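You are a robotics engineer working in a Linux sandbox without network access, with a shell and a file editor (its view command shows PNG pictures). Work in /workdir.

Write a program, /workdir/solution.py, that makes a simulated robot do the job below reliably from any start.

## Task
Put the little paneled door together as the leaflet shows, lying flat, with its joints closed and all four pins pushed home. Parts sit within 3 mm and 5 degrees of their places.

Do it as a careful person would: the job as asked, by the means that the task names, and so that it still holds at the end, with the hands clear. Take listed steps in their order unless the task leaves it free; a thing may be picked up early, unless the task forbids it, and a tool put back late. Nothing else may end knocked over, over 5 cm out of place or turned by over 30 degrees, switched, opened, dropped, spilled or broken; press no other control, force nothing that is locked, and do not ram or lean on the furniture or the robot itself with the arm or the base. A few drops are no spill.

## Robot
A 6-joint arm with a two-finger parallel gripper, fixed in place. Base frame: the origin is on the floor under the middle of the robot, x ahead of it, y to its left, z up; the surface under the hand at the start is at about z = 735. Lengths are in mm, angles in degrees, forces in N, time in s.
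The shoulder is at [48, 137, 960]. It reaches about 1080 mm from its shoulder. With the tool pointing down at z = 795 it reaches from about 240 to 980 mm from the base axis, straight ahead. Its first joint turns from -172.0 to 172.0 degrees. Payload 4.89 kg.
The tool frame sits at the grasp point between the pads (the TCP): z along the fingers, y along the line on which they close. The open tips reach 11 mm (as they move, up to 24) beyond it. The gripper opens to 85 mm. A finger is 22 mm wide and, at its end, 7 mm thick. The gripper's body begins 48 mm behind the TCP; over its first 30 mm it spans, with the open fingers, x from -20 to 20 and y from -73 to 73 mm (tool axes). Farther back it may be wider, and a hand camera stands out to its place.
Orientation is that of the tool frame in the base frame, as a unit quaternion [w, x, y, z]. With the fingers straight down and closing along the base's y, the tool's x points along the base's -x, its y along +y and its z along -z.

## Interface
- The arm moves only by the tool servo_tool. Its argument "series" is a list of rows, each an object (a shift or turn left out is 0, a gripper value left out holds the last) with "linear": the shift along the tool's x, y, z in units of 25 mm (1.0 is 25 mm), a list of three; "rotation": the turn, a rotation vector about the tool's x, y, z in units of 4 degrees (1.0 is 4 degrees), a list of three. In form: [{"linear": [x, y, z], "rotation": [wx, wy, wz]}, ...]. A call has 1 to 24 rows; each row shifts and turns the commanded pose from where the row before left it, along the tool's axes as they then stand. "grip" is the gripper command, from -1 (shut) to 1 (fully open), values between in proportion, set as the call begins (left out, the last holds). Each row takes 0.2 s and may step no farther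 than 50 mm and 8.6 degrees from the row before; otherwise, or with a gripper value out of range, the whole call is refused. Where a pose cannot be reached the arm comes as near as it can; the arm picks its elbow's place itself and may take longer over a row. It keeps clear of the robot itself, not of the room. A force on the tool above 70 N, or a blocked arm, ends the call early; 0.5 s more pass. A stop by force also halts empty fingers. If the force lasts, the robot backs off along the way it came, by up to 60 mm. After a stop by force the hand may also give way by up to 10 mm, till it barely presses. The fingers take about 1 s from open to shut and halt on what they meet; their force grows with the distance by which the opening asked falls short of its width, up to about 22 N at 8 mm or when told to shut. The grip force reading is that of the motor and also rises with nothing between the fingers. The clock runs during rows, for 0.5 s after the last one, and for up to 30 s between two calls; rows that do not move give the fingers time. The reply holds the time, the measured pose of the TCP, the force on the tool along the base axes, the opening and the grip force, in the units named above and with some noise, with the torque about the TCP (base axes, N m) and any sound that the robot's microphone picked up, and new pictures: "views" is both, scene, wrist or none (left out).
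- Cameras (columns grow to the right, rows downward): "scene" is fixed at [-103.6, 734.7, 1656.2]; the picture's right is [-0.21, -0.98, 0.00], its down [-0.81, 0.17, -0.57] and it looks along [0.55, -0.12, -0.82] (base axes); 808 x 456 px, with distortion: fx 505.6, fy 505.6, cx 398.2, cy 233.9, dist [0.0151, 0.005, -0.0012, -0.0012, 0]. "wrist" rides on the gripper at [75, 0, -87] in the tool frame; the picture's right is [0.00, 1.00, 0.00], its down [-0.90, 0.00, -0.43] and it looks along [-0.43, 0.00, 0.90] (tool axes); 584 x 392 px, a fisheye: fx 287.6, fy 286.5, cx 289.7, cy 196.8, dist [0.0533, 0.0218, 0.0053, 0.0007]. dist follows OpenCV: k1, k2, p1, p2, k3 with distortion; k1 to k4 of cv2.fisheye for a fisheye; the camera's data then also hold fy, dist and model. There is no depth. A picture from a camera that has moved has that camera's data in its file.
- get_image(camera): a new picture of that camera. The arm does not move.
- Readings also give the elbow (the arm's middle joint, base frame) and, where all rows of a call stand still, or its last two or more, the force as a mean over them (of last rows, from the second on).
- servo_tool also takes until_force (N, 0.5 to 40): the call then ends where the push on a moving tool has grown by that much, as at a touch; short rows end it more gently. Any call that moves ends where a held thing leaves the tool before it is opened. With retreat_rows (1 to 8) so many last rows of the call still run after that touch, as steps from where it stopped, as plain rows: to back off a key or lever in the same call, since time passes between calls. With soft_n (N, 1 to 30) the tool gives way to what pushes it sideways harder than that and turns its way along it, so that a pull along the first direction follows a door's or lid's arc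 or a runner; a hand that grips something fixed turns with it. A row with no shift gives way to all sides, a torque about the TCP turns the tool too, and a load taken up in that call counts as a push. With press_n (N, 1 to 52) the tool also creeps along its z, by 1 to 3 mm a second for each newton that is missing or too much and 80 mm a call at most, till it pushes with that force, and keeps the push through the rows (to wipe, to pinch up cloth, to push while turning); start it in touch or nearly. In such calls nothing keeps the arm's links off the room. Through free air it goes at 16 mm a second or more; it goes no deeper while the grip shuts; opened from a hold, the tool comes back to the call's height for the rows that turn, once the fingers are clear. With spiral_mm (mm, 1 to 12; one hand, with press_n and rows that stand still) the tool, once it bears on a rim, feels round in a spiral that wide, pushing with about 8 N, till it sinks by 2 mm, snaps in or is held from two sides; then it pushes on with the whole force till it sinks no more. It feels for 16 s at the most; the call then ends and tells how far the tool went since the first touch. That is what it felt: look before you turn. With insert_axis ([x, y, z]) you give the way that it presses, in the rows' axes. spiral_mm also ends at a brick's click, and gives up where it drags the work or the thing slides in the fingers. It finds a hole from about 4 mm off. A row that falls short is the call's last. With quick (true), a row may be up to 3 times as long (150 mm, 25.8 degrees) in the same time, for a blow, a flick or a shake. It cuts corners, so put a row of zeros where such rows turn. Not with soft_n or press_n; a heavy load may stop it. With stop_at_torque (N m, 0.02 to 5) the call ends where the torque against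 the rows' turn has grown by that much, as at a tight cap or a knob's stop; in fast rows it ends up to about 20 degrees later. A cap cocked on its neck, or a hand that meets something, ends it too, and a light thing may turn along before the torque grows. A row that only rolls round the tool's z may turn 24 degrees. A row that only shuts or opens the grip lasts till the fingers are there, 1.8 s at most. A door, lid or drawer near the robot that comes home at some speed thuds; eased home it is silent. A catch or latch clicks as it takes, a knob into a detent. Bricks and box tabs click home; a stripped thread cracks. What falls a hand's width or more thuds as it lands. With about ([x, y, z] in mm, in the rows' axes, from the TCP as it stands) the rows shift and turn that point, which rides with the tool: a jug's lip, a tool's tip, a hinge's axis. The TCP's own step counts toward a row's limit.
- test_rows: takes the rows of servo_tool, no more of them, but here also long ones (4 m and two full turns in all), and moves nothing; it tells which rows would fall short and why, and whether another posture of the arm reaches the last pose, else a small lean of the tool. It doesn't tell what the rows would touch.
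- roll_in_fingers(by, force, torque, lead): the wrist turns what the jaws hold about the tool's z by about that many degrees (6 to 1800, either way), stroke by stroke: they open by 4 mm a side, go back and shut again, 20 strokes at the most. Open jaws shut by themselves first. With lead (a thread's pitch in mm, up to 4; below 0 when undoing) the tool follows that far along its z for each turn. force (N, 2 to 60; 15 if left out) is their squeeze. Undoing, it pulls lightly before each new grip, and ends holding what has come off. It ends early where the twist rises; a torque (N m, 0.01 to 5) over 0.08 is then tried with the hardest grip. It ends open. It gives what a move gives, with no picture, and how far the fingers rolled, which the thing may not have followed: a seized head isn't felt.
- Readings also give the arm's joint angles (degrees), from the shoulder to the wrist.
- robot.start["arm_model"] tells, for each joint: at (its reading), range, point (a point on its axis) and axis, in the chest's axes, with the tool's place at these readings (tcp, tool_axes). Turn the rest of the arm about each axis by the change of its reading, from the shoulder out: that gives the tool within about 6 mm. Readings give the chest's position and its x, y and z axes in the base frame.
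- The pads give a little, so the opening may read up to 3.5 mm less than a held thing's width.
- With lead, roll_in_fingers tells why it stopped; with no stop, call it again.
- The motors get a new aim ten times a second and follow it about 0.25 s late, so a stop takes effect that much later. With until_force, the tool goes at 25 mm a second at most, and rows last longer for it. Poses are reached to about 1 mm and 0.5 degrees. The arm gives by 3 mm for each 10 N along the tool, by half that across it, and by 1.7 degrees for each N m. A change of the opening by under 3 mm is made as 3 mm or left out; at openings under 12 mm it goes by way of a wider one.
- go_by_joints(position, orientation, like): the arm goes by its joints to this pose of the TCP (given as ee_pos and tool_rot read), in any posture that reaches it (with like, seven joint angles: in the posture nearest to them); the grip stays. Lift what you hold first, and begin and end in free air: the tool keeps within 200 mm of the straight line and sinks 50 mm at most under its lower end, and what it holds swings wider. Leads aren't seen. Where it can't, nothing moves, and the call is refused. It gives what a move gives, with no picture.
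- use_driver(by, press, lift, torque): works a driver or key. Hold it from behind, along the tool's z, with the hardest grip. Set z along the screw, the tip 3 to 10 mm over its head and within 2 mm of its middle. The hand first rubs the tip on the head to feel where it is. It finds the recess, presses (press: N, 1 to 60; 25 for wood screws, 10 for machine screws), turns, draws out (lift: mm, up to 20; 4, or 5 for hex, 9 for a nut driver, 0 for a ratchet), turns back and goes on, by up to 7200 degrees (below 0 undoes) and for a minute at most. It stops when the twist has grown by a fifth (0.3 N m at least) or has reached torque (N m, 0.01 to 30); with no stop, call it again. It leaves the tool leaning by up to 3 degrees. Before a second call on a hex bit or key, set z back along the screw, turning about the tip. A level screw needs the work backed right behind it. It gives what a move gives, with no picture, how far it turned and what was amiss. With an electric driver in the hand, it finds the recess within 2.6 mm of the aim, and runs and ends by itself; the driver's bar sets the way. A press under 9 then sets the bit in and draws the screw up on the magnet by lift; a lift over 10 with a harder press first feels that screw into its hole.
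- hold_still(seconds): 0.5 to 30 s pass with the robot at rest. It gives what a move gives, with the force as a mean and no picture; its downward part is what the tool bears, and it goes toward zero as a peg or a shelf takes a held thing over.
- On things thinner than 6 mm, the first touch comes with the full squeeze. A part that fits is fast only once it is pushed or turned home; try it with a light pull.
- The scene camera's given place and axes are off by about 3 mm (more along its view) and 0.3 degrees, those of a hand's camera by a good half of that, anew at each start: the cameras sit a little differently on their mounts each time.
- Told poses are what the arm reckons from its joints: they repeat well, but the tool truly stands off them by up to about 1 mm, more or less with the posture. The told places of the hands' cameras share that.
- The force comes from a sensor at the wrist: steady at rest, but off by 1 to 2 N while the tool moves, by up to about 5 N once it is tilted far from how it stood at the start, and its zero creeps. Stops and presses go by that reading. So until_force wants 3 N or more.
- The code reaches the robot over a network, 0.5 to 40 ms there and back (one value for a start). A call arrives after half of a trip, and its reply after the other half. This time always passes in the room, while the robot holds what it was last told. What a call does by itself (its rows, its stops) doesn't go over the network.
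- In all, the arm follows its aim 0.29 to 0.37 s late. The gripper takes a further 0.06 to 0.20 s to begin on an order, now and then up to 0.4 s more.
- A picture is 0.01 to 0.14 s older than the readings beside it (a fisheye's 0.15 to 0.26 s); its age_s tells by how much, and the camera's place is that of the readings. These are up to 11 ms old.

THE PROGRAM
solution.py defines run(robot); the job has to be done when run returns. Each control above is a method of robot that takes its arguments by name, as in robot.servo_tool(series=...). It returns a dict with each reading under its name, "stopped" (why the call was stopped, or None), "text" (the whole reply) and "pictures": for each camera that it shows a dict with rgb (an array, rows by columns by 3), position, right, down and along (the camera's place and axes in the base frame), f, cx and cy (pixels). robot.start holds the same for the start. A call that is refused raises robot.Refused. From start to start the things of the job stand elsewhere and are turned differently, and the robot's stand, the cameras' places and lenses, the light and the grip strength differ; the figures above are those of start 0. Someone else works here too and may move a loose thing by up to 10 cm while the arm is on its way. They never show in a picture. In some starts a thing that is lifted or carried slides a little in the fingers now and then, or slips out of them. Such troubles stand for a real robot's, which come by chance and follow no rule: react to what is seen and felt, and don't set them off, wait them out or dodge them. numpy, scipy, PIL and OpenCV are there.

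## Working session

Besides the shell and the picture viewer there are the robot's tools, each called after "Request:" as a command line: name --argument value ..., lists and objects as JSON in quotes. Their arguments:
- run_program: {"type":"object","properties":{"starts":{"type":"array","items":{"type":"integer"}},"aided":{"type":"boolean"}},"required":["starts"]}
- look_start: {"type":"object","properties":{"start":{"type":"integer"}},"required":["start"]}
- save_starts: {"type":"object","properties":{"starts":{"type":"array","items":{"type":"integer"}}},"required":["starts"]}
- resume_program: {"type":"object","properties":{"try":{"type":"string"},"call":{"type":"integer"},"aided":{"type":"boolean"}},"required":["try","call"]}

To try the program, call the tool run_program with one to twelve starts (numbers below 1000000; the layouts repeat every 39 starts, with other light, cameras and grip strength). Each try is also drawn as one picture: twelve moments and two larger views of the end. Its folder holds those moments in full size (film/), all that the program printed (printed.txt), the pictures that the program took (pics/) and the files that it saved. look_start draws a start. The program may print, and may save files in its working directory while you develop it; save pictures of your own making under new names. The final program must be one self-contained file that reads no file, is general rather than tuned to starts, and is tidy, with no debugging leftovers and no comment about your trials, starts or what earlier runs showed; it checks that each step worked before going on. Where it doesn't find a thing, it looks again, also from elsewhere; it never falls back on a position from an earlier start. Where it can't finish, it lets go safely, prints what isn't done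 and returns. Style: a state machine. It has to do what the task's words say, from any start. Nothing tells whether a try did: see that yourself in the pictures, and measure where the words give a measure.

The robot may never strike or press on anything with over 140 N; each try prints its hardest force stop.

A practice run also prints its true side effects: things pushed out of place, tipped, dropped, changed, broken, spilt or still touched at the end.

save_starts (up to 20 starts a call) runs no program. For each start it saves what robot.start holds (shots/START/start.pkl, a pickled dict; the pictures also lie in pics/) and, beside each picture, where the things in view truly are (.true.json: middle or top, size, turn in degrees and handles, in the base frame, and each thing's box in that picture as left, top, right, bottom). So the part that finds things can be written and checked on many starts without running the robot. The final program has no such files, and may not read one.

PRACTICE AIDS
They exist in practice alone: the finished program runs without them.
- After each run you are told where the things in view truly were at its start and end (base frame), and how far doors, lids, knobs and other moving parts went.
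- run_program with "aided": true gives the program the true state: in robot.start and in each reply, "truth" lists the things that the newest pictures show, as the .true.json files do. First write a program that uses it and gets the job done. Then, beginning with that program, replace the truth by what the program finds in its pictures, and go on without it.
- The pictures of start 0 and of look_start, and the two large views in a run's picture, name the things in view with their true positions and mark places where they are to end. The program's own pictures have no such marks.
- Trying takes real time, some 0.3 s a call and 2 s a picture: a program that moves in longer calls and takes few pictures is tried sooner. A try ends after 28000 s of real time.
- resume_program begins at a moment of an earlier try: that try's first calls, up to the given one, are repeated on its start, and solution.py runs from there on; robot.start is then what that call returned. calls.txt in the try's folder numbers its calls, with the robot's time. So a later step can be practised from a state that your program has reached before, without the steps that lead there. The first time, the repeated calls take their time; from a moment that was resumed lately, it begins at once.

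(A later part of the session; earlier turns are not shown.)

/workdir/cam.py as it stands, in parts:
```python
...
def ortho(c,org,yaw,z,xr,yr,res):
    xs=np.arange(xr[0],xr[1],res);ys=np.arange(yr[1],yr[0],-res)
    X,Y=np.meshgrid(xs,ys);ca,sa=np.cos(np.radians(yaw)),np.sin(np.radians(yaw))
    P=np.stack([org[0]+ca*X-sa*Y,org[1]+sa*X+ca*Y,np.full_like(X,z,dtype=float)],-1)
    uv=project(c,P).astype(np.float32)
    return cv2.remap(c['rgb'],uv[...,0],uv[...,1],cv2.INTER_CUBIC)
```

```bash
cd /workdir; cat > lib.py <<'E'
import numpy as np, json, sys
sys.path.insert(0,'/workdir')
from scipy.spatial.transform import Rotation as Rot
from cam import *
def Rz(a): return Rot.from_euler('z',a,degrees=True).as_matrix()
def Ry(a): return Rot.from_euler('y',a,degrees=True).as_matrix()
def Rx(a): return Rot.from_euler('x',a,degrees=True).as_matrix()
DOWN=np.diag([-1.,1,-1])
def ori(yaw,lean=0): return Rz(yaw)@Ry(-lean)@DOWN
class Arm:
    def __init__(s,robot):
        s.r=robot;s.take(robot.start)
    def take(s,o):
        s.o=o;s.p=np.array(o['ee_pos'],float);q=o['tool_rot'];s.R=Rot.from_quat([*q[1:],q[0]]).as_matrix();return o
    def rows(s,p,R,step=40,turn=7.5,p0=None,R0=None):
        p0=s.p if p0 is None else p0;R0=s.R if R0 is None else R0
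        d=np.array(p,float)-p0;w=Rot.from_matrix(R0.T@R).as_rotvec(degrees=True)
        n=max(1,int(np.ceil(max(np.linalg.norm(d)/step,np.linalg.norm(w)/turn))))
        out=[]
        for i in range(n):
            Ri=R0@Rot.from_rotvec(w*i/n,degrees=True).as_matrix()
            out.append({'linear':(Ri.T@d/n/25).tolist(),'rotation':(w/n/4).tolist()})
        return out
    def go(s,p,R=None,step=40,turn=7.5,settle=0,**kw):
        R=s.R if R is None else R
        rows=s.rows(p,R,step,turn)+[{}]*settle
        while len(rows)>24:
            s.take(s.r.servo_tool(series=rows[:20]));rows=s.rows(p,R,step,turn)+[{}]*settle
        rows=[r or {'linear':[0,0,0]} for r in rows]
        o=s.take(s.r.servo_tool(series=rows,**kw))
        print('go',np.round(p,1),'err',(s.p-p).round(2),Rot.from_matrix(R.T@s.R).as_rotvec(degrees=True).round(2),o['stopped'],'F',o['wrist_force'],'op',o['opening'],'t',o['time_s'],flush=True)
        return o
    def look(s,p,yaw,lean,dist):
        "camera axis through p"
        R=ori(yaw,lean);al=R@np.array([-.43,0,.903]);c=np.array(p)-al*dist
        return c-R@np.array([75,0,-87]),R
E
cat > solution.py <<'E'
import sys
sys.path.insert(0,'/workdir')
from lib import *
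def run(robot):
    a=Arm(robot)
    print(robot.start.keys())
    H=np.array([578,576,735.]);B=Rz(-51)
    W=lambda u,v,z:H+B@np.array([u,v,z])
    def shot(p,yaw,lean,dist,grip=1):
        P,R=a.look(p,yaw,lean,dist)
        if P[2]<770: print('low',P); return
        a.go([a.p[0],a.p[1],max(a.p[2],860)])
        a.go([P[0],P[1],max(P[2],860)],R)
        o=a.go(P,R,settle=2,views='wrist');print(o['text'])
    shot(W(0,-100,0),39,-25,400)
    shot(W(0,-100,0),39,-10,260)
    shot(W(0,0,10),39,0,200)
    shot(W(0,-20,10),39,25,190)
    shot(W(-70,-20,10),39,25,175)
    shot(W(70,-20,10),39,25,175)
    T=robot.start['truth']
    for t in T: print(t)
    for t in T:
        if t['name'] in('knob stile','drilled end rail','double-grooved rail','raised panel','walnut pin'):
            c=np.array(t['centre']);
            if np.hypot(*c[:2])<800:
                shot(c,39,-10,180)
                shot(c,39,25,185)
E

```

```text
(no output)
```

Request:
run_program --starts '[1]' --aided true

```text
start 1: the program ran to its end; ended at 81 s after 60 calls; force stops 0; side effects: none; picture: runs/004_start1/film.png
truly, at the start (base frame, mm): knob stile middle [377.0, 450.0, 756.0], turned 124.0 degrees; drilled end rail middle [407.0, 552.0, 746.0], turned 50.0 degrees; drilled end rail middle [753.0, 318.0, 746.0], turned 1.0 degrees; double-grooved rail middle [602.0, 390.0, 746.0], turned -178.0 degrees; raised panel middle [250.0, 765.0, 746.0], turned 72.0 degrees; raised panel middle [541.0, 219.0, 746.0], turned -11.0 degrees; walnut pin middle [307.0, 689.0, 751.0], turned 135.0 degrees; walnut pin middle [407.0, 834.0, 751.0], turned -43.0 degrees; walnut pin middle [176.0, 687.0, 751.0], turned 45.0 degrees; walnut pin middle [480.0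, 445.0, 751.0], turned -87.0 degrees; pin holder middle [268.0, 604.0, 750.0], turned -51.0 degrees; hinge stile middle [578.0, 576.0, 746.0], turned -51.0 degrees
truly, at the end (base frame, mm): knob stile middle [377.0, 450.0, 756.0], turned 124.0 degrees; drilled end rail middle [407.0, 552.0, 746.0], turned 50.0 degrees; drilled end rail middle [753.0, 318.0, 746.0], turned 1.0 degrees; double-grooved rail middle [602.0, 390.0, 746.0], turned -178.0 degrees; raised panel middle [250.0, 765.0, 746.0], turned 72.0 degrees; raised panel middle [541.0, 219.0, 746.0], turned -11.0 degrees; walnut pin middle [307.0, 689.0, 751.0], turned 135.0 degrees; walnut pin middle [407.0, 834.0, 751.0], turned -43.0 degrees; walnut pin middle [480.0, 445.0, 751.0], turned -87.0 degrees; hinge stile middle [578.0, 576.0, 746.0], turned -51.0 degrees; pin holder middle [268.0, 604.0, 750.0], turned -51.0 degrees; leaflet middle [699.0, 730.0, 868.0], turned -50.0 degrees; turned spacer middle [688.0, 116.0, 755.0], turned -51.0 degrees; medium drill bushing middle [794.0, 203.0, 757.0], turned -51.0 degrees; large drill bushing middle [772.0, 159.0, 757.0], turned -51.0 degrees; bushing holder middle [803.0, 157.0, 748.0], turned -51.0 degrees
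truly, parts that move: brown mailer right inner wall turns from 90 (shut) to 0 (open) degrees: -0 at the start, -0 to -0 on the way, -0 at the end; brown mailer right wall top turns from 90 (shut) to 0 (open) degrees: -0 at the start, -0 to -0 on the way, -0 at the end; brown mailer right outer wall turns from 90 (shut) to 0 (open) degrees: -0 at the start, -0 to -0 on the way, -0 at the end; brown mailer right front ear turns from 90 (shut) to 0 (open) degrees: -0 at the start, -0 to -0 on the way, -0 at the end
5.2, 27.8]
elbow: [164.0, 265.9, 1275.0]
joints allow a turn about the tool's z of: [140.0, -200.0]
chest position: [-0.1, -0.2, 960.0]
chest axes: [[1.0, 0.0, 0.0], [0.0, 1.0, 0.0], [0.0, 0.0, 1.0]]
go [184.  692.9 860. ] err [0.2 0.1 0.2] [-0.07 -0.15 -0.01] None F [-0.3, -0.5, -1.0] op 85.3 t 69.3
go [146.5 663.1 860. ] err [ 0.2   0.19 -0.3 ] [-0.07 -0.13 -0.12] None F [0.3, 1.5, 0.5] op 85.3 t 71.0
go [146.5 663.1 821.6] err [-0.1  -0.31 -0.23] [ 0.1   0.05 -0.16] None F [0.2, 1.2, 0.9] op 85.3 t 72.2
time_s: 72.2
ee_pos: [146.4, 662.8, 821.4]
tool_rot: [0.204, -0.327, 0.92, 0.071]
wrist_force: [0.2, 1.2, 0.9]
mean force: [-0.01, 1.45, 0.65]
ft_torque: [-0.16, 0.06, -0.05]
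opening: 85.3
gripper_force: 0.2
joint angles: [76.4, 34.7, 0.0, 106.0, 160.8, 104.9, 34.6]
elbow: [109.9, 236.9, 1309.8]
joints allow a turn about the tool's z of: [140.0, -210.0]
chest position: [-0.1, -0.2, 960.0]
chest axes: [[1.0, 0.0, 0.0], [0.0, 1.0, 0.0], [0.0, 0.0, 1.0]]
go [146.4 662.8 860. ] err [-0.1 -0.1 -0.1] [-0.14  0.07  0.03] None F [0.1, 1.2, 0.3] op 85.3 t 73.1
go [488.4 451.8 860. ] err [-0.96 -2.07  0.7 ] [0.02 0.24 0.06] None F [0.0, 0.1, -0.2] op 85.3 t 76.0
go [488.4 451.8 825.8] err [ 0.64  0.73 -0.11] [-0.04 -0.28  0.09] None F [-0.1, -0.2, 0.1] op 85.3 t 77.2
time_s: 77.2
ee_pos: [489.0, 452.5, 825.7]
tool_rot: [-0.08, -0.332, 0.94, -0.028]
wrist_force: [-0.1, -0.2, 0.1]
mean force: [0.15, -0.09, -0.17]
ft_torque: [0.03, -0.02, 0.01]
opening: 85.3
gripper_force: 0.1
joint angles: [34.4, 33.7, 0.0, 92.7, 116.7, 90.8, -4.5]
elbow: [251.0, 139.2, 1312.9]
joints allow a turn about the tool's z of: [180.0, -170.0]
chest position: [-0.1, -0.2, 960.0]
chest axes: [[1.0, 0.0, 0.0], [0.0, 1.0, 0.0], [0.0, 0.0, 1.0]]
go [489.  452.5 860. ] err [ 0.1 -0.1  0.2] [ 0.04 -0.11  0.  ] None F [0.0, -0.1, 0.0] op 85.3 t 78.1
go [450.5 421.1 860. ] err [-0.8   0.59  0.1 ] [0.01 0.13 0.12] None F [0.4, 1.3, 0.6] op 85.3 t 79.7
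go [450.5 421.1 821.6] err [ 0.3  -0.51  0.07] [0.11 0.26 0.21] None F [-0.1, 0.9, 1.2] op 85.3 t 81.0
time_s: 81.0
ee_pos: [450.8, 420.6, 821.7]
tool_rot: [0.202, -0.324, 0.921, 0.071]
wrist_force: [-0.1, 0.9, 1.2]
mean force: [0.41, 1.2, 0.83]
ft_torque: [-0.13, 0.05, -0.04]
opening: 85.3
gripper_force: 0.1
joint angles: [32.5, 24.9, 0.0, 126.9, 176.4, 87.4, -5.8]
elbow: [206.8, 102.0, 1344.9]
joints allow a turn about the tool's z of: [180.0, -170.0]
chest position: [-0.1, -0.2, 960.0]
chest axes: [[1.0, 0.0, 0.0], [0.0, 1.0, 0.0], [0.0, 0.0, 1.0]]
```

```bash
cd /workdir; ls runs/004_start1 runs/004_start1/pics | head -80; head -c 3000 runs/004_start1/printed.txt; python3 -c "
import cv2,numpy as np,glob
f=sorted(glob.glob('runs/004_start1/pics/*wrist.png'))
print(f)
ims=[cv2.resize(cv2.imread(x),None,fx=1.5,fy=1.5,interpolation=cv2.INTER_CUBIC) for x in f[1:7]]
cv2.imwrite('v/a.png',np.vstack([np.hstack(ims[i:i+2]) for i in (0,2,4)]))
"
```

```text
runs/004_start1:
calls.txt
film
film.png
pics
printed.txt
solution.py

runs/004_start1/pics:
000_scene.json
000_scene.png
000_wrist.json
000_wrist.png
003_wrist.json
003_wrist.png
007_wrist.json
007_wrist.png
010_wrist.json
010_wrist.png
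014_wrist.json
014_wrist.png
018_wrist.json
018_wrist.png
021_wrist.json
021_wrist.png
025_wrist.json
025_wrist.png
029_wrist.json
029_wrist.png
033_wrist.json
033_wrist.png
036_wrist.json
036_wrist.png
040_wrist.json
040_wrist.png
044_wrist.json
044_wrist.png
048_wrist.json
048_wrist.png
051_wrist.json
051_wrist.png
055_wrist.json
055_wrist.png
059_wrist.json
059_wrist.png
063_wrist.json
063_wrist.png
066_wrist.json
066_wrist.png
070_wrist.json
070_wrist.png
074_wrist.json
074_wrist.png
dict_keys(['stopped', 'text', 'time_s', 'ee_pos', 'tool_rot', 'wrist_force', 'ft_torque', 'opening', 'gripper_force', 'joint angles', 'elbow', 'chest position', 'chest axes', 'truth', 'pictures', 'arm_model'])
go [ 282.1  460.5 1039.6] err [ 0.1 -0.1  0. ] [0. 0. 0.] None F [0.0, 0.2, 0.0] op 85.3 t 0.9
go [ 522.   530.7 1024.5] err [-0.02 -0.27 -0.  ] [-0.19  0.07  0.05] None F [-0.4, -0.8, -0.5] op 85.3 t 3.0
go [ 522.   530.7 1024.5] err [-0.12 -0.17  0.4 ] [ 0.19 -0.31  0.06] None F [-0.7, -0.4, -0.3] op 85.3 t 4.2
time_s: 4.2
ee_pos: [521.9, 530.5, 1024.9]
tool_rot: [-0.201, -0.326, 0.921, -0.073]
wrist_force: [-0.7, -0.4, -0.3]
mean force: [-0.62, -0.6, -0.35]
ft_torque: [0.04, -0.08, 0.01]
opening: 85.3
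gripper_force: 0.1
joint angles: [38.1, 47.1, 0.0, 37.5, 59.9, 90.5, -0.7]
elbow: [300.1, 197.9, 1250.0]
joints allow a turn about the tool's z of: [170.0, -170.0]
chest position: [-0.1, -0.2, 960.0]
chest axes: [[1.0, 0.0, 0.0], [0.0, 1.0, 0.0], [0.0, 0.0, 1.0]]
go [ 521.9  530.5 1024.9] err [ 0.  -0.1  0. ] [0. 0. 0.] None F [-0.8, -0.6, -0.3] op 85.3 t 5.1
go [492.1 506.4 886.9] err [-0.66 -0.71 -0.23] [-0.1   0.56  0.16] None F [0.1, -0.2, -0.3] op 85.3 t 6.5
go [492.1 506.4 886.9] err [-0.06  0.69  0.17] [ 0.03 -0.38 -0.31] None F [0.2, -0.2, -0.3] op 85.3 t 7.8
time_s: 7.8
ee_pos: [492.0, 507.1, 887.1]
tool_rot: [-0.079, -0.335, 0.938, -0.028]
wrist_force: [0.2, -0.2, -0.3]
mean force: [0.29, -0.21, -0.21]
ft_torque: [0.02, 0.03, -0.01]
opening: 85.3
gripper_force: 0.1
joint angles: [38.0, 34.4, 0.0, 81.0, 105.8, 90.2, -1.2]
elbow: [245.0, 153.9, 1310.1]
joints allow a turn about the tool's z of: [170.0, -170.0]
chest position: [-0.1, -0.2, 960.0]
chest axes: [[1.0, 0.0, 0.0], [0.0, 1.0, 0.0], [0.0, 0.0, 1.0]]
go [492.  507.1 887.1] err [ 0.1  0.  -0.1] [0. 0. 0.] None F [0.2, -0.5, -0.1] op 85.3 t 8.7
go [569.5 569.1 860. ] err [0.35 0.32 0.5 ] [0.14 0.29 0.1 ] None F [0.1, -0.1, 0.2] op 85.3 t 9.9
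go [569.5 569.1 838.6] err [ 0.65 -0.58 -0.4 ] [-0.32 -0.11  0.1 ] None F [0.5, 0.0, 0.2] op 85.3 t 11.2
time_s: 11.2
ee_pos: [570.1, 568.5, 838.2]
tool_rot: [0.0, -0.333, 0.943, 0.003]
wrist_force: [0.5, 0.0, 0.2]
mean force: [0.4, 0.31, 0.0]
ft_torque: [0.01, 0.08, 0.01]
opening: 85.3
gripper_force: 0.2
joint angles: [37.9, 45.3, 0.0, 71.8, 117.2, 89.7, -1.0]
elbow: [294.0, 191.1, 1259.0]
joints allow a turn about the tool's z of: [170.0, -170.0]
chest position: [-0.1, -0.2, 960.0]
chest axes: [[1.0, 0.0, 0.0], [0.0, 1.0, 0.0], [0.0, 0.0, 1.0]]
go [570.1 568.5 860. ] err [-0.6  0.2  0. ] [ 0.15 -0.07 -0.  ] None F [0.3, 0.2, -0.3] op 85.3 t 12.1
go [530.  537.1 860. ] err [ 0.04 -0.2  -0.4 ] [ 0.31 -0.13 -0.09] None F [0.6, 1.4, 0.9] op 85.3 t 13.5
go [530.  537.1 818.8] err [-0.36  0.3  -0.11] [-0.32  0.11  0.31] None F [0.3, 1.5, 0.6] op 85.3 t 15.0
time_s: 15.0
ee_pos: [529.6, 537.4, 818.7]
tool_rot: [0.202, -0.324, 0.921, 0.075]
wrist_force: [0.3, 1.5, 0.6]
mean force: [0.43, 1.35, 0.62]
ft_torque: [-0.2, 0.09, -0.07]
opening: 85.3
g['runs/004_start1/pics/000_wrist.png', 'runs/004_start1/pics/003_wrist.png', 'runs/004_start1/pics/007_wrist.png', 'runs/004_start1/pics/010_wrist.png', 'runs/004_start1/pics/014_wrist.png', 'runs/004_start1/pics/018_wrist.png', 'runs/004_start1/pics/021_wrist.png', 'runs/004_start1/pics/025_wrist.png', 'runs/004_start1/pics/029_wrist.png', 'runs/004_start1/pics/033_wrist.png', 'runs/004_start1/pics/036_wrist.png', 'runs/004_start1/pics/040_wrist.png', 'runs/004_start1/pics/044_wrist.png', 'runs/004_start1/pics/048_wrist.png', 'runs/004_start1/pics/051_wrist.png', 'runs/004_start1/pics/055_wrist.png', 'runs/004_start1/pics/059_wrist.png', 'runs/004_start1/pics/063_wrist.png', 'runs/004_start1/pics/066_wrist.png', 'runs/004_start1/pics/070_wrist.png',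 'runs/004_start1/pics/074_wrist.png']
```

View /workdir/v/a.png

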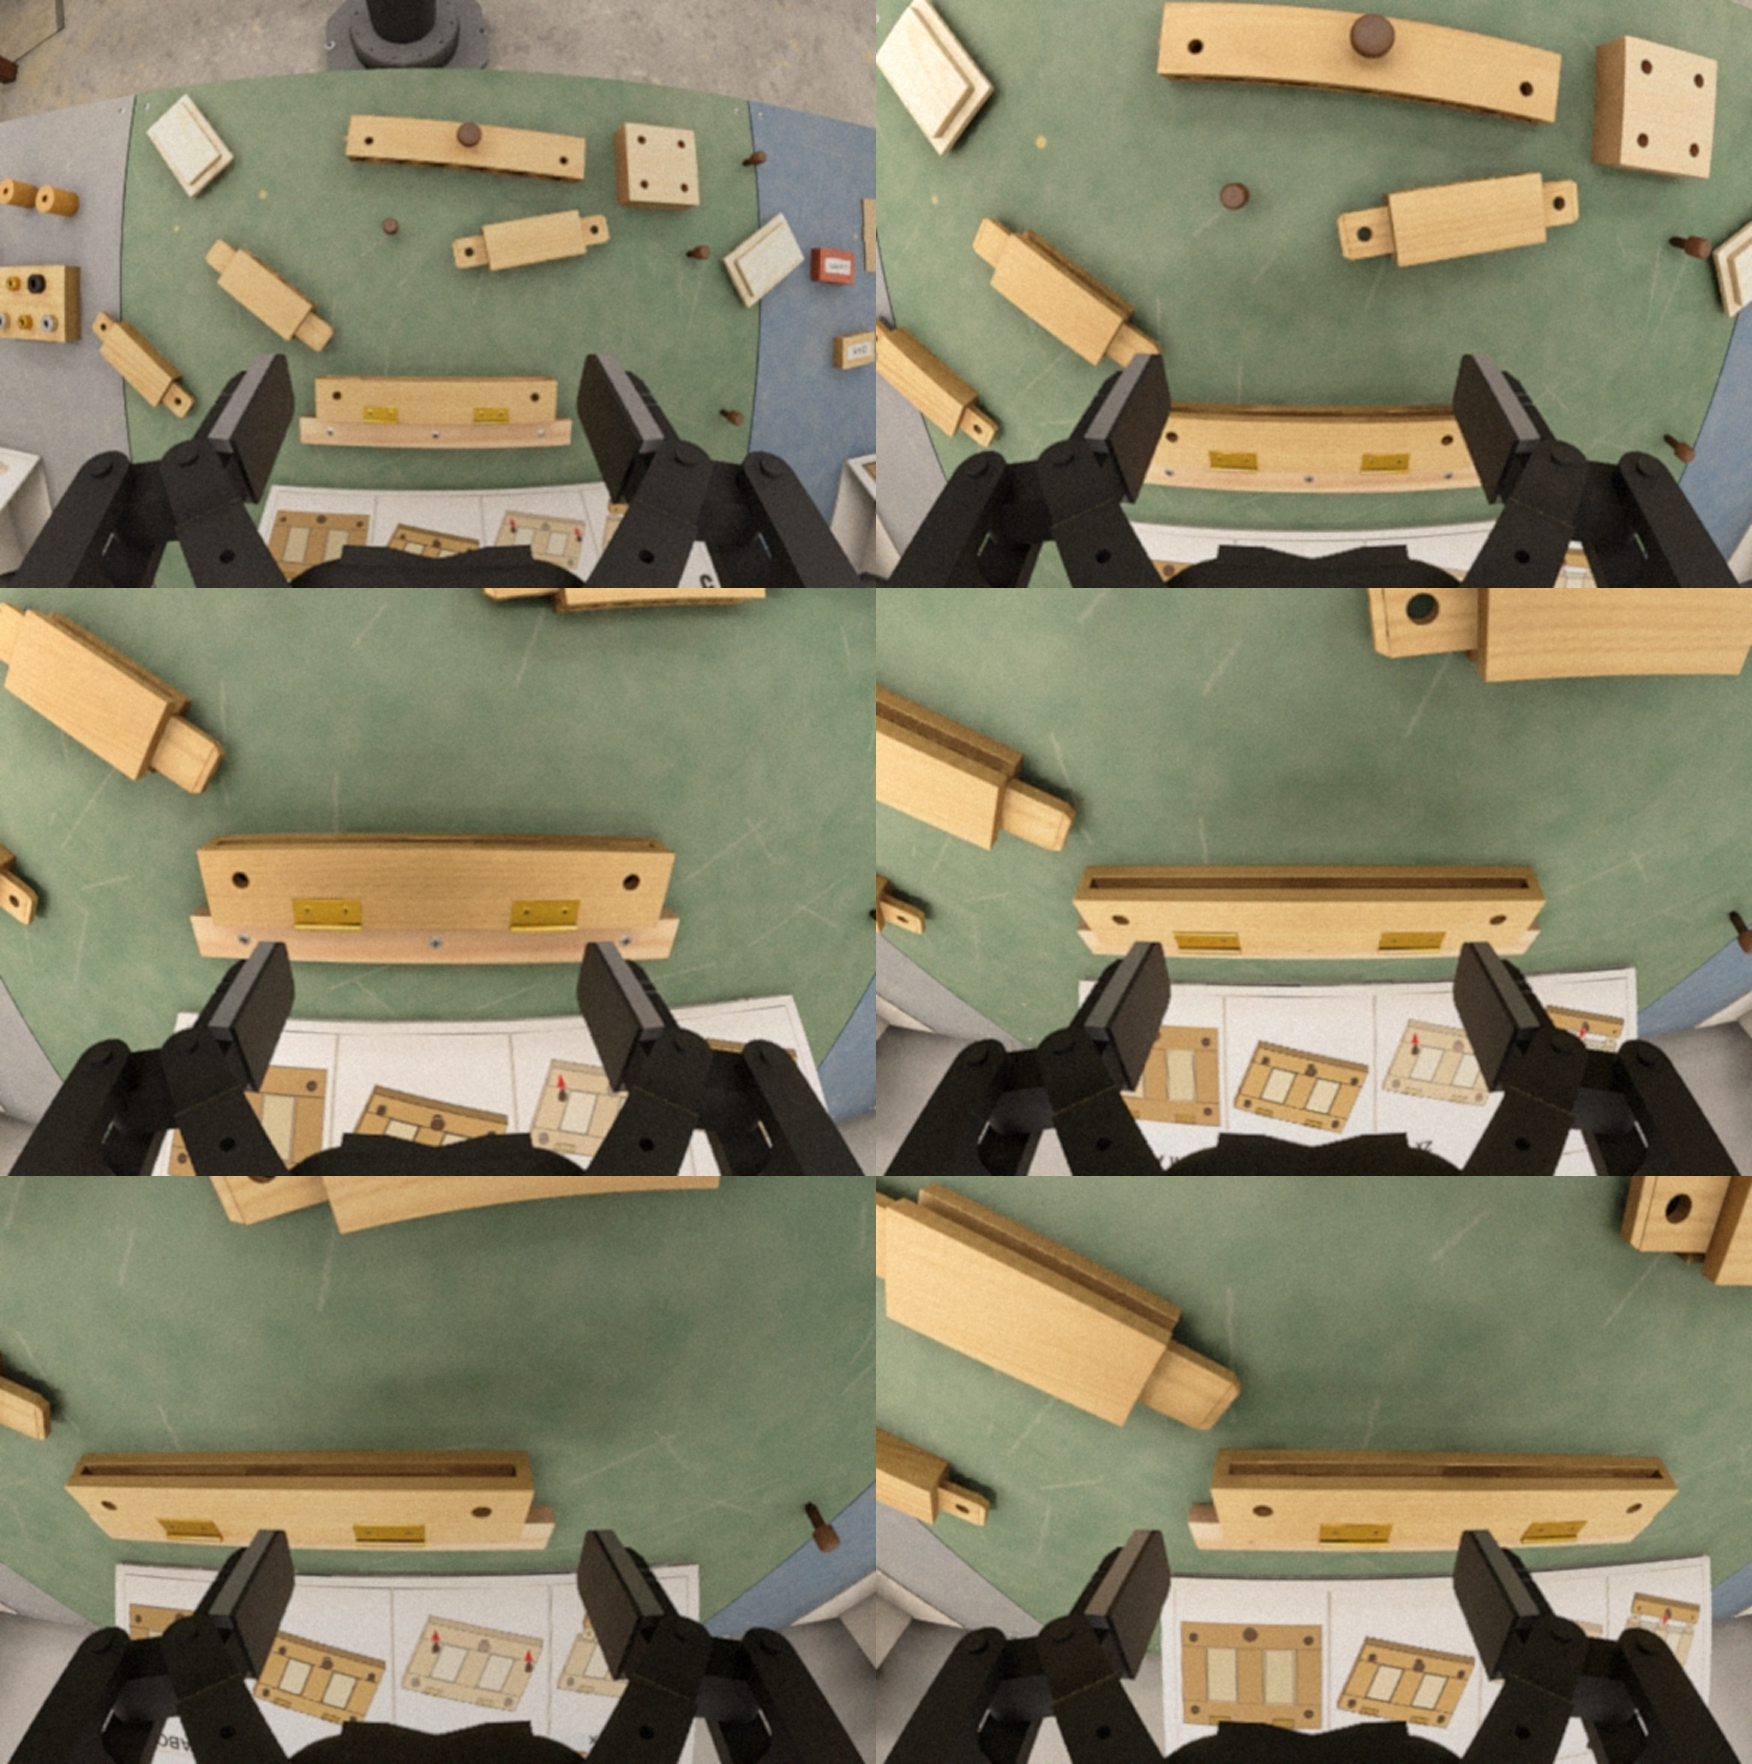

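```bash
cd /workdir; python3 -c "
import cv2,numpy as np,glob
f=sorted(glob.glob('runs/004_start1/pics/*wrist.png'))
ims=[cv2.putText(cv2.resize(cv2.imread(x)[40:300,110:470],None,fx=1.5,fy=1.5,interpolation=cv2.INTER_CUBIC),x[-13:-10],(5,20),0,.7,(0,0,255),2) for x in f[7:]]
ims+= [ims[0]*0]
cv2.imwrite('v/a.png',np.vstack([np.hstack(ims[i:i+3]) for i in range(0,15,3)]))
"; grep "'name'" runs/004_start1/printed.txt | head -3
```

```text
{'name': 'knob stile', 'centre': [377.0, 450.0, 756.0], 'size': [220.0, 40.0, 43.0], 'yaw': 124.0, 'tilt': 0, 'foot_top_z': [735.0, 778.0]}
{'name': 'drilled end rail', 'centre': [407.0, 552.0, 746.0], 'size': [40.0, 148.0, 22.0], 'yaw': 50.0, 'tilt': 0, 'foot_top_z': [735.0, 757.0]}
{'name': 'drilled end rail', 'centre': [753.0, 318.0, 746.0], 'size': [40.0, 148.0, 22.0], 'yaw': 1.0, 'tilt': 0, 'foot_top_z': [735.0, 757.0]}
```

View /workdir/v/a.png

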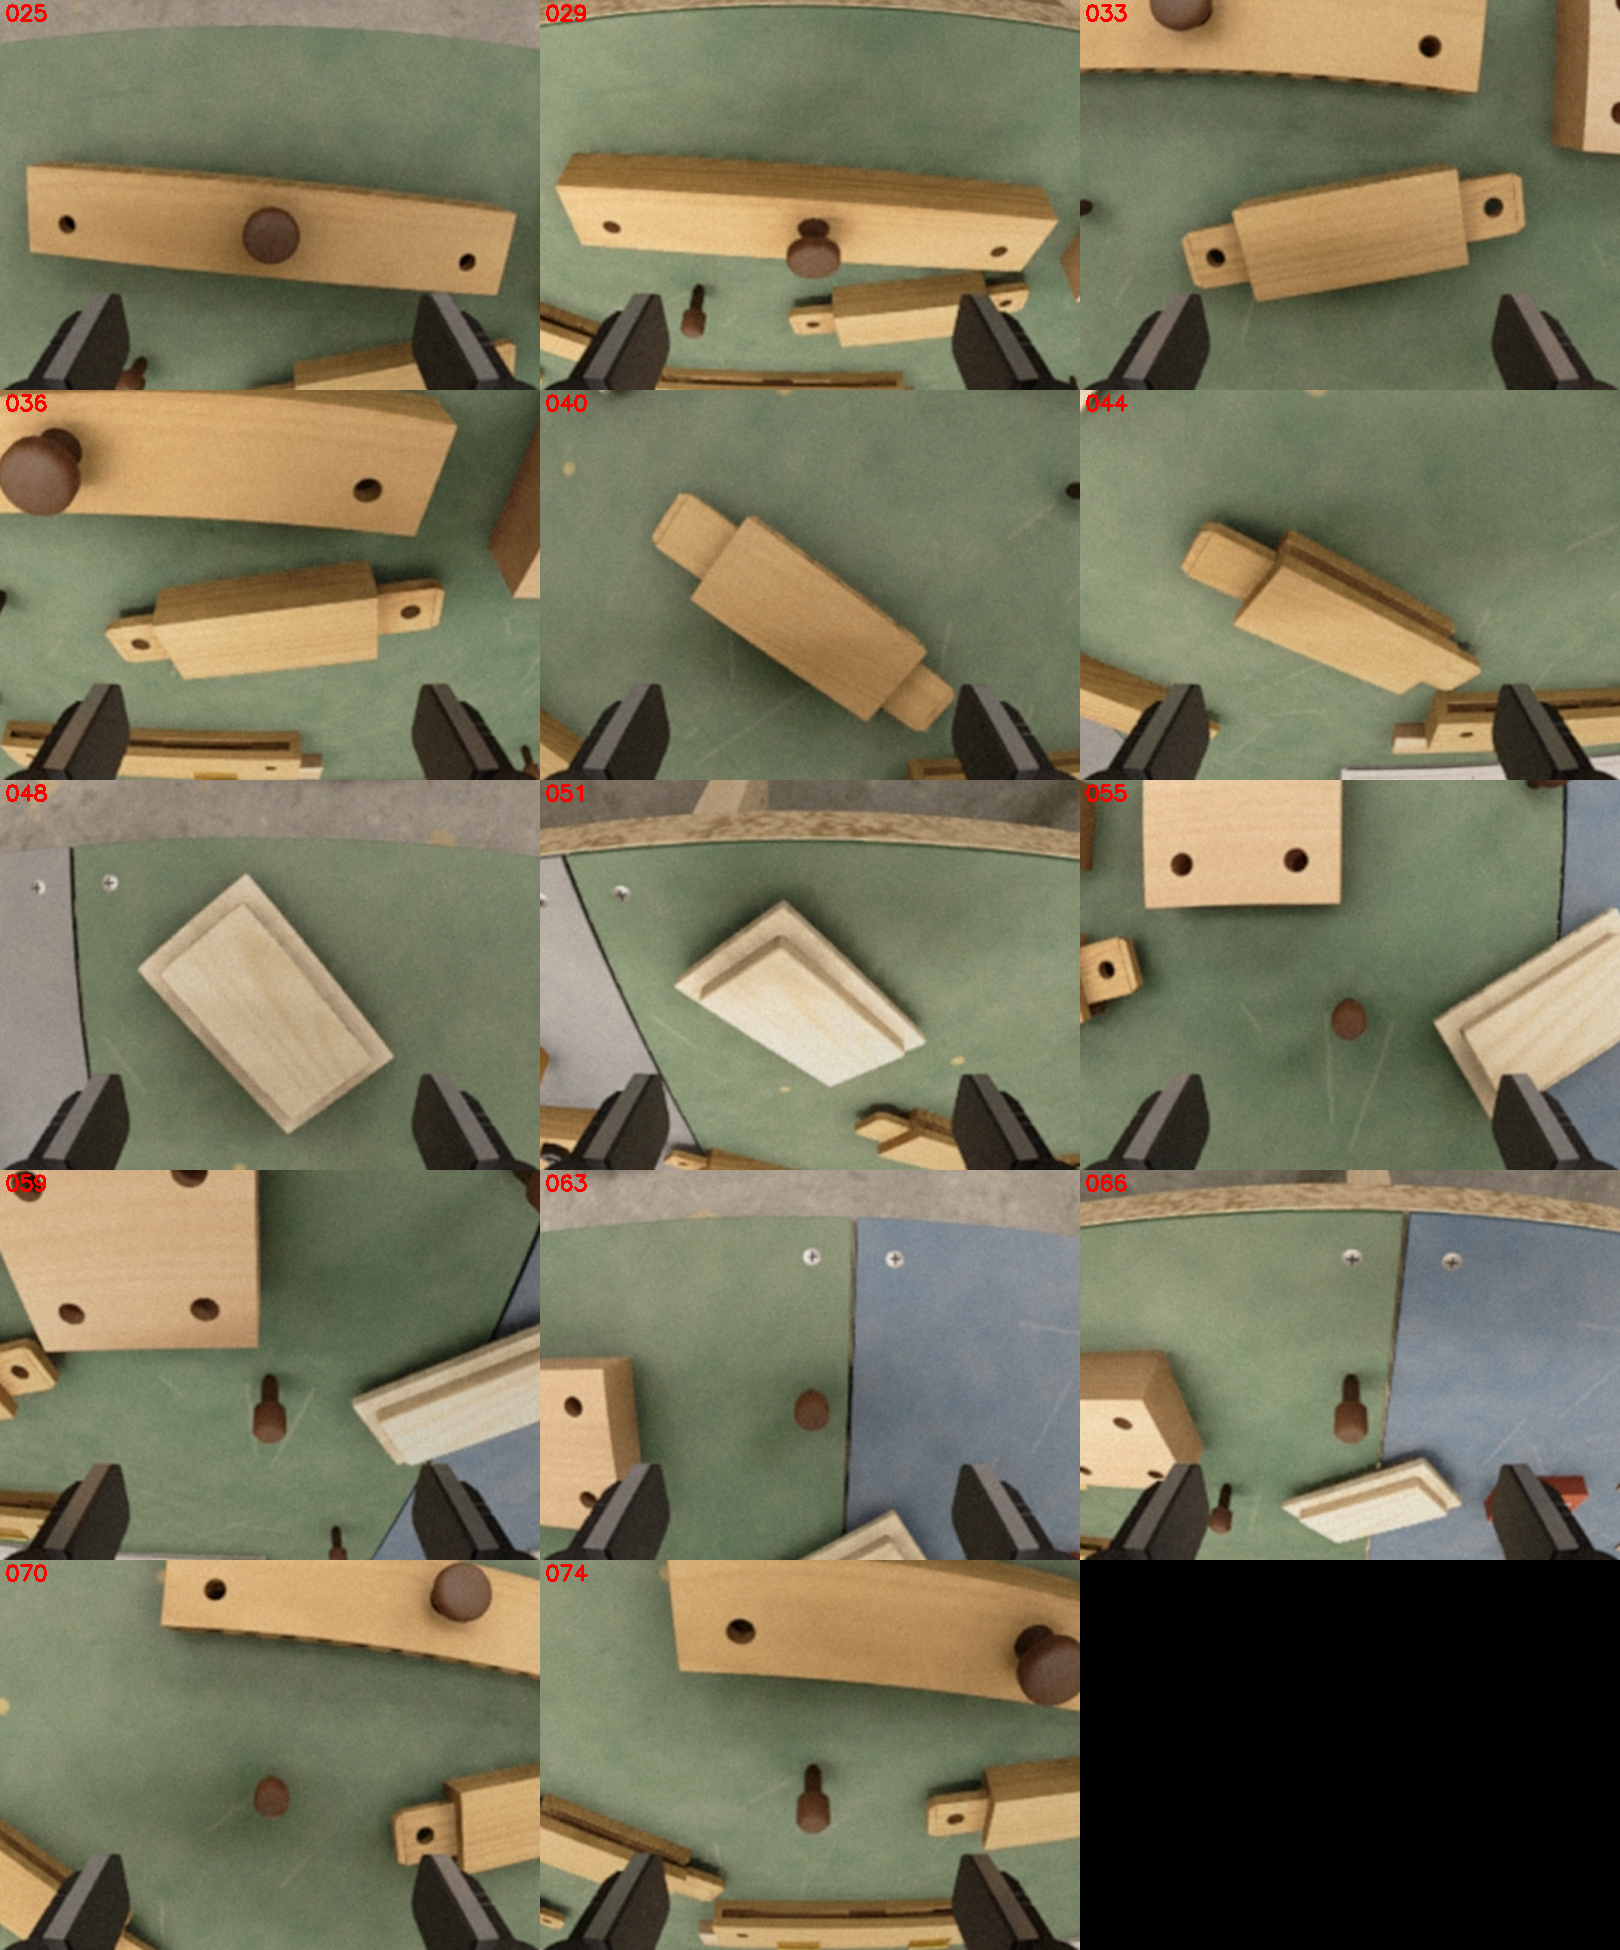

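```bash
cd /workdir; cat >> cam.py <<'E'
import json
def load(path):
    c=json.load(open(path[:-4]+'.json'));c['rgb']=cv2.imread(path)[...,::-1].copy()
    for k in('position','right','down','along','dist'):c[k]=np.array(c[k],float)
    return c
def grid(o,xr,yr,res,step=10):
    o=o.copy()
    for x in range(int(np.ceil(xr[0]/step))*step,xr[1],step):
        X=int(round((x-xr[0])/res));o[::4,X]=(0,0,255);cv2.putText(o,str(x),(X+1,10),0,.35,(255,255,255),1)
    for y in range(int(np.ceil(yr[0]/step+.01))*step,yr[1],step):
        Y=int(round((yr[1]-y)/res));o[Y,::4]=(0,0,255);cv2.putText(o,str(y),(0,Y-1),0,.35,(255,255,255),1)
    return o
E
cat > t4.py <<'E'
from cam import *
L=lambda n:load(f'runs/004_start1/pics/{n:03d}_wrist.png')
xr=(-125,125);res=.16;out=[]
for n,c,yaw,z,yr in[(10,(578,576),-51,757,(-28,45)),(25,(377,450),124,757,(-28,28)),(33,(407,552),140,757,(-28,28)),(33,(407,552),140,750,(-28,28)),(40,(602,390),-88,750,(-28,28))]:
    out.append(grid(ortho(L(n),c,yaw,z,xr,yr,res),xr,yr,res))
cv2.imwrite('v/a.png',np.vstack(out)[...,::-1])
E
python3 t4.py
```

```text
(no output)
```

View /workdir/v/a.png

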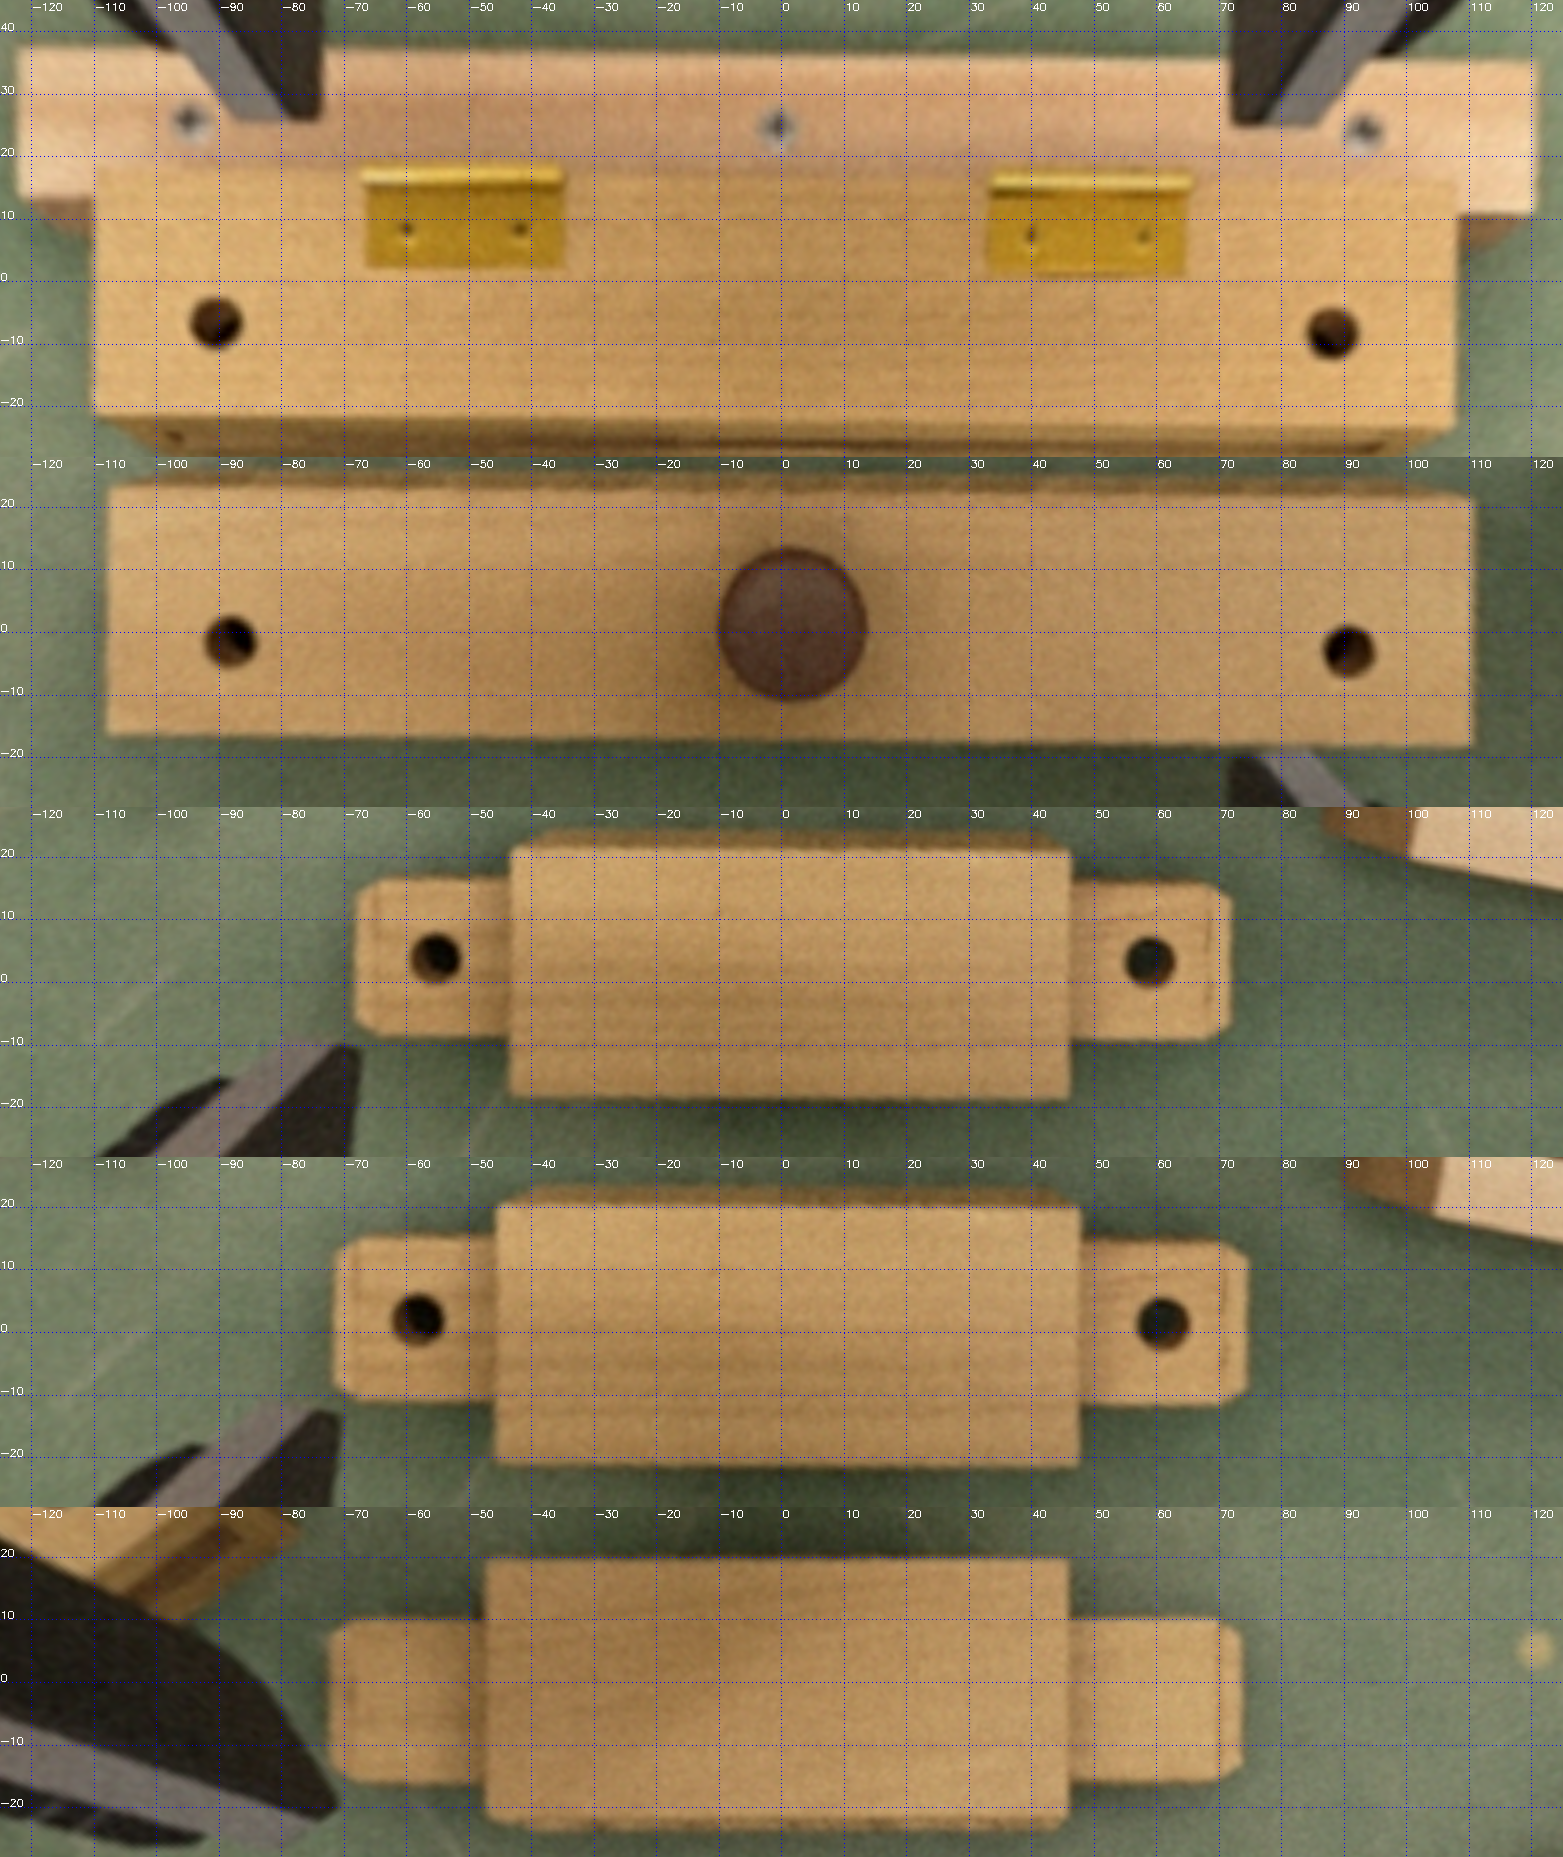

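```bash
cd /workdir; cat > solution.py <<'E'
import sys
sys.path.insert(0,'/workdir')
from lib import *
def run(robot):
    a=Arm(robot)
    H=np.array([578,576,735.]);B=Rz(-51)
    W=lambda u,v,z:H+B@np.array([u,v,z])
    def shot(P,yaw,lean,grip=1):
        R=ori(yaw,lean)
        a.go([a.p[0],a.p[1],max(a.p[2],880)])
        a.go([P[0],P[1],max(P[2],880)],R)
        o=a.go(P,R,settle=2,views='both',grip=grip)
    shot(W(-30,20,180),39,25)
    shot(W(110,20,180),39,25)
    shot(W(0,-60,62),39,45)
    shot(W(70,-50,62),39,45)
    shot(W(40,-160,70),39,45)
    shot(W(160,-130,62),69,45)
    shot(W(250,-280,62),39,45)
    shot(W(0,-70,120),39,0,grip=-1)
    a.go(a.p,settle=5,views='both')
    print(a.o['text'])
    # small moves
    for d in (0.3,0.3,0.3,0.5,0.5,1,1,0,0,0,0):
        o=a.take(robot.servo_tool(series=[{'linear':[0,d/25,0]},{'linear':[0,0,0]}]));print(d,a.p,o['tool_rot'],o['time_s'])
    for g in(-.5,0,.5):
        o=a.take(robot.servo_tool(series=[{'linear':[0,0,0]}],grip=g,views='wrist'));print(g,o['opening'],o['gripper_force'],o['time_s'])
    print(robot.test_rows(series=[{'linear':[-10,0,0]}]))
E

```

```text
(no output)
```

Request:
run_program --starts '[1]'

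```text
start 1: the program ran to its end; ended at 54 s after 40 calls; force stops 0; side effects: none; picture: runs/005_start1/film.png
truly, at the start (base frame, mm): knob stile middle [377.0, 450.0, 756.0], turned 124.0 degrees; drilled end rail middle [407.0, 552.0, 746.0], turned 50.0 degrees; drilled end rail middle [753.0, 318.0, 746.0], turned 1.0 degrees; double-grooved rail middle [602.0, 390.0, 746.0], turned -178.0 degrees; raised panel middle [250.0, 765.0, 746.0], turned 72.0 degrees; raised panel middle [541.0, 219.0, 746.0], turned -11.0 degrees; walnut pin middle [307.0, 689.0, 751.0], turned 135.0 degrees; walnut pin middle [407.0, 834.0, 751.0], turned -43.0 degrees; walnut pin middle [176.0, 687.0, 751.0], turned 45.0 degrees; walnut pin middle [480.0, 445.0, 751.0], turned -87.0 degrees; pin holder middle [268.0, 604.0, 750.0], turned -51.0 degrees; hinge stile middle [578.0, 576.0, 746.0], turned -51.0 degrees
truly, at the end (base frame, mm): knob stile middle [377.0, 450.0, 756.0], turned 124.0 degrees; drilled end rail middle [407.0, 552.0, 746.0], turned 50.0 degrees; drilled end rail middle [753.0, 318.0, 746.0], turned 1.0 degrees; double-grooved rail middle [602.0, 390.0, 746.0], turned -178.0 degrees; raised panel middle [250.0, 765.0, 746.0], turned 72.0 degrees; raised panel middle [541.0, 219.0, 746.0], turned -11.0 degrees; walnut pin middle [307.0, 689.0, 751.0], turned 135.0 degrees; walnut pin middle [407.0, 834.0, 751.0], turned -43.0 degrees; walnut pin middle [176.0, 687.0, 751.0], turned 45.0 degrees; walnut pin middle [480.0, 445.0, 751.0], turned -87.0 degrees; hinge stile middle [578.0, 576.0, 746.0], turned -51.0 degrees; leaflet middle [699.0, 730.0, 868.0], turned -50.0 degrees; pin holder middle [268.0, 604.0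, 750.0], turned -51.0 degrees; medium drill bushing middle [794.0, 203.0, 757.0], turned -51.0 degrees
 op 85.3 t 22.8
go [577.7 369.8 797. ] err [ 0.04  0.46 -0.4 ] [ 0.01  0.08 -0.1 ] None F [-0.3, 1.7, 2.3] op 85.3 t 24.4
go [577.7 370.3 880. ] err [-0.2  0.3 -0.2] [0. 0. 0.] None F [-0.1, 1.7, 1.3] op 85.3 t 25.7
go [517.7 205.5 880. ] err [-1.23 -0.4   0.1 ] [ 0.16 -0.18  0.34] None F [0.2, 2.1, 1.0] op 85.3 t 27.4
go [517.7 205.5 797. ] err [ 0.17  0.2  -0.3 ] [-0.07  0.08 -0.03] None F [-0.1, 1.8, 1.6] op 85.3 t 29.1
go [517.9 205.7 880. ] err [-0.3  0.   0.3] [0. 0. 0.] None F [-0.1, 1.7, 1.0] op 85.3 t 30.4
go [523.6 531.9 880. ] err [ 1.2  -0.85 -1.3 ] [ 0.29 -0.14  0.1 ] None F [-0.1, 0.1, -0.2] op 85.3 t 33.7
go [523.6 531.9 855. ] err [0.2  0.15 0.6 ] [-0.33  0.25  0.1 ] None F [0.4, 0.2, -0.1] op 0.0 t 35.9
go [523.8 532.1 855.6] err [0. 0. 0.] [0. 0. 0.] None F [0.4, 0.0, -0.2] op 0.0 t 37.8
time_s: 37.8
ee_pos: [523.8, 532.1, 855.6]
tool_rot: [-0.003, -0.333, 0.943, 0.002]
wrist_force: [0.4, 0.0, -0.2]
mean force: [0.38, 0.11, -0.21]
ft_torque: [0.01, 0.06, -0.01]
opening: 0.0
gripper_force: 18.7
joint angles: [37.9, 37.2, 0.0, 83.5, 120.5, 89.7, -1.0]
elbow: [259.1, 163.2, 1298.0]
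joints allow a turn about the tool's z of: [170.0, -170.0]
chest position: [-0.1, -0.2, 960.0]
chest axes: [[1.0, 0.0, 0.0], [0.0, 1.0, 0.0], [0.0, 0.0, 1.0]]
0.3 [522.9 532.9 855.6] [-0.003, -0.333, 0.943, 0.002] 38.9
0.3 [523.  532.9 855.5] [-0.003, -0.333, 0.943, 0.002] 39.9
0.3 [523.  532.9 855.5] [-0.003, -0.333, 0.943, 0.002] 41.0
0.5 [522.7 534.1 855.5] [-0.003, -0.333, 0.943, 0.002] 42.0
0.5 [521.6 533.9 855.6] [-0.003, -0.333, 0.943, 0.002] 43.1
1 [521.5 534.9 855.5] [-0.003, -0.333, 0.943, 0.002] 44.2
1 [520.4 535.9 855.6] [-0.003, -0.333, 0.943, 0.002] 45.2
0 [520.5 535.8 855.6] [-0.003, -0.333, 0.943, 0.002] 46.3
0 [520.5 535.8 855.6] [-0.003, -0.333, 0.943, 0.002] 47.4
0 [520.5 535.8 855.6] [-0.003, -0.333, 0.943, 0.002] 48.4
0 [520.5 535.8 855.6] [-0.003, -0.333, 0.943, 0.002] 49.5
-0.5 20.8 0.1 50.7
0 42.9 0.0 52.2
0.5 64.0 0.0 53.5
{'stopped': None, 'text': 'would fall short: row 1 (row 1: joint 3 at its end (1 is at the shoulder); short by 39.0 mm and 0.0 degrees; no clear posture reaches the last pose from here; it does with the tool turned by [30.0, -3.0, 0.0] degrees about the base axes)', 'would fall short': 'row 1 (row 1: joint 3 at its end (1 is at the shoulder); short by 39.0 mm and 0.0 degrees; no clear posture reaches the last pose from here; it does with the tool turned by [30.0, -3.0, 0.0] degrees about the base axes)', 'pictures': {}}
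```

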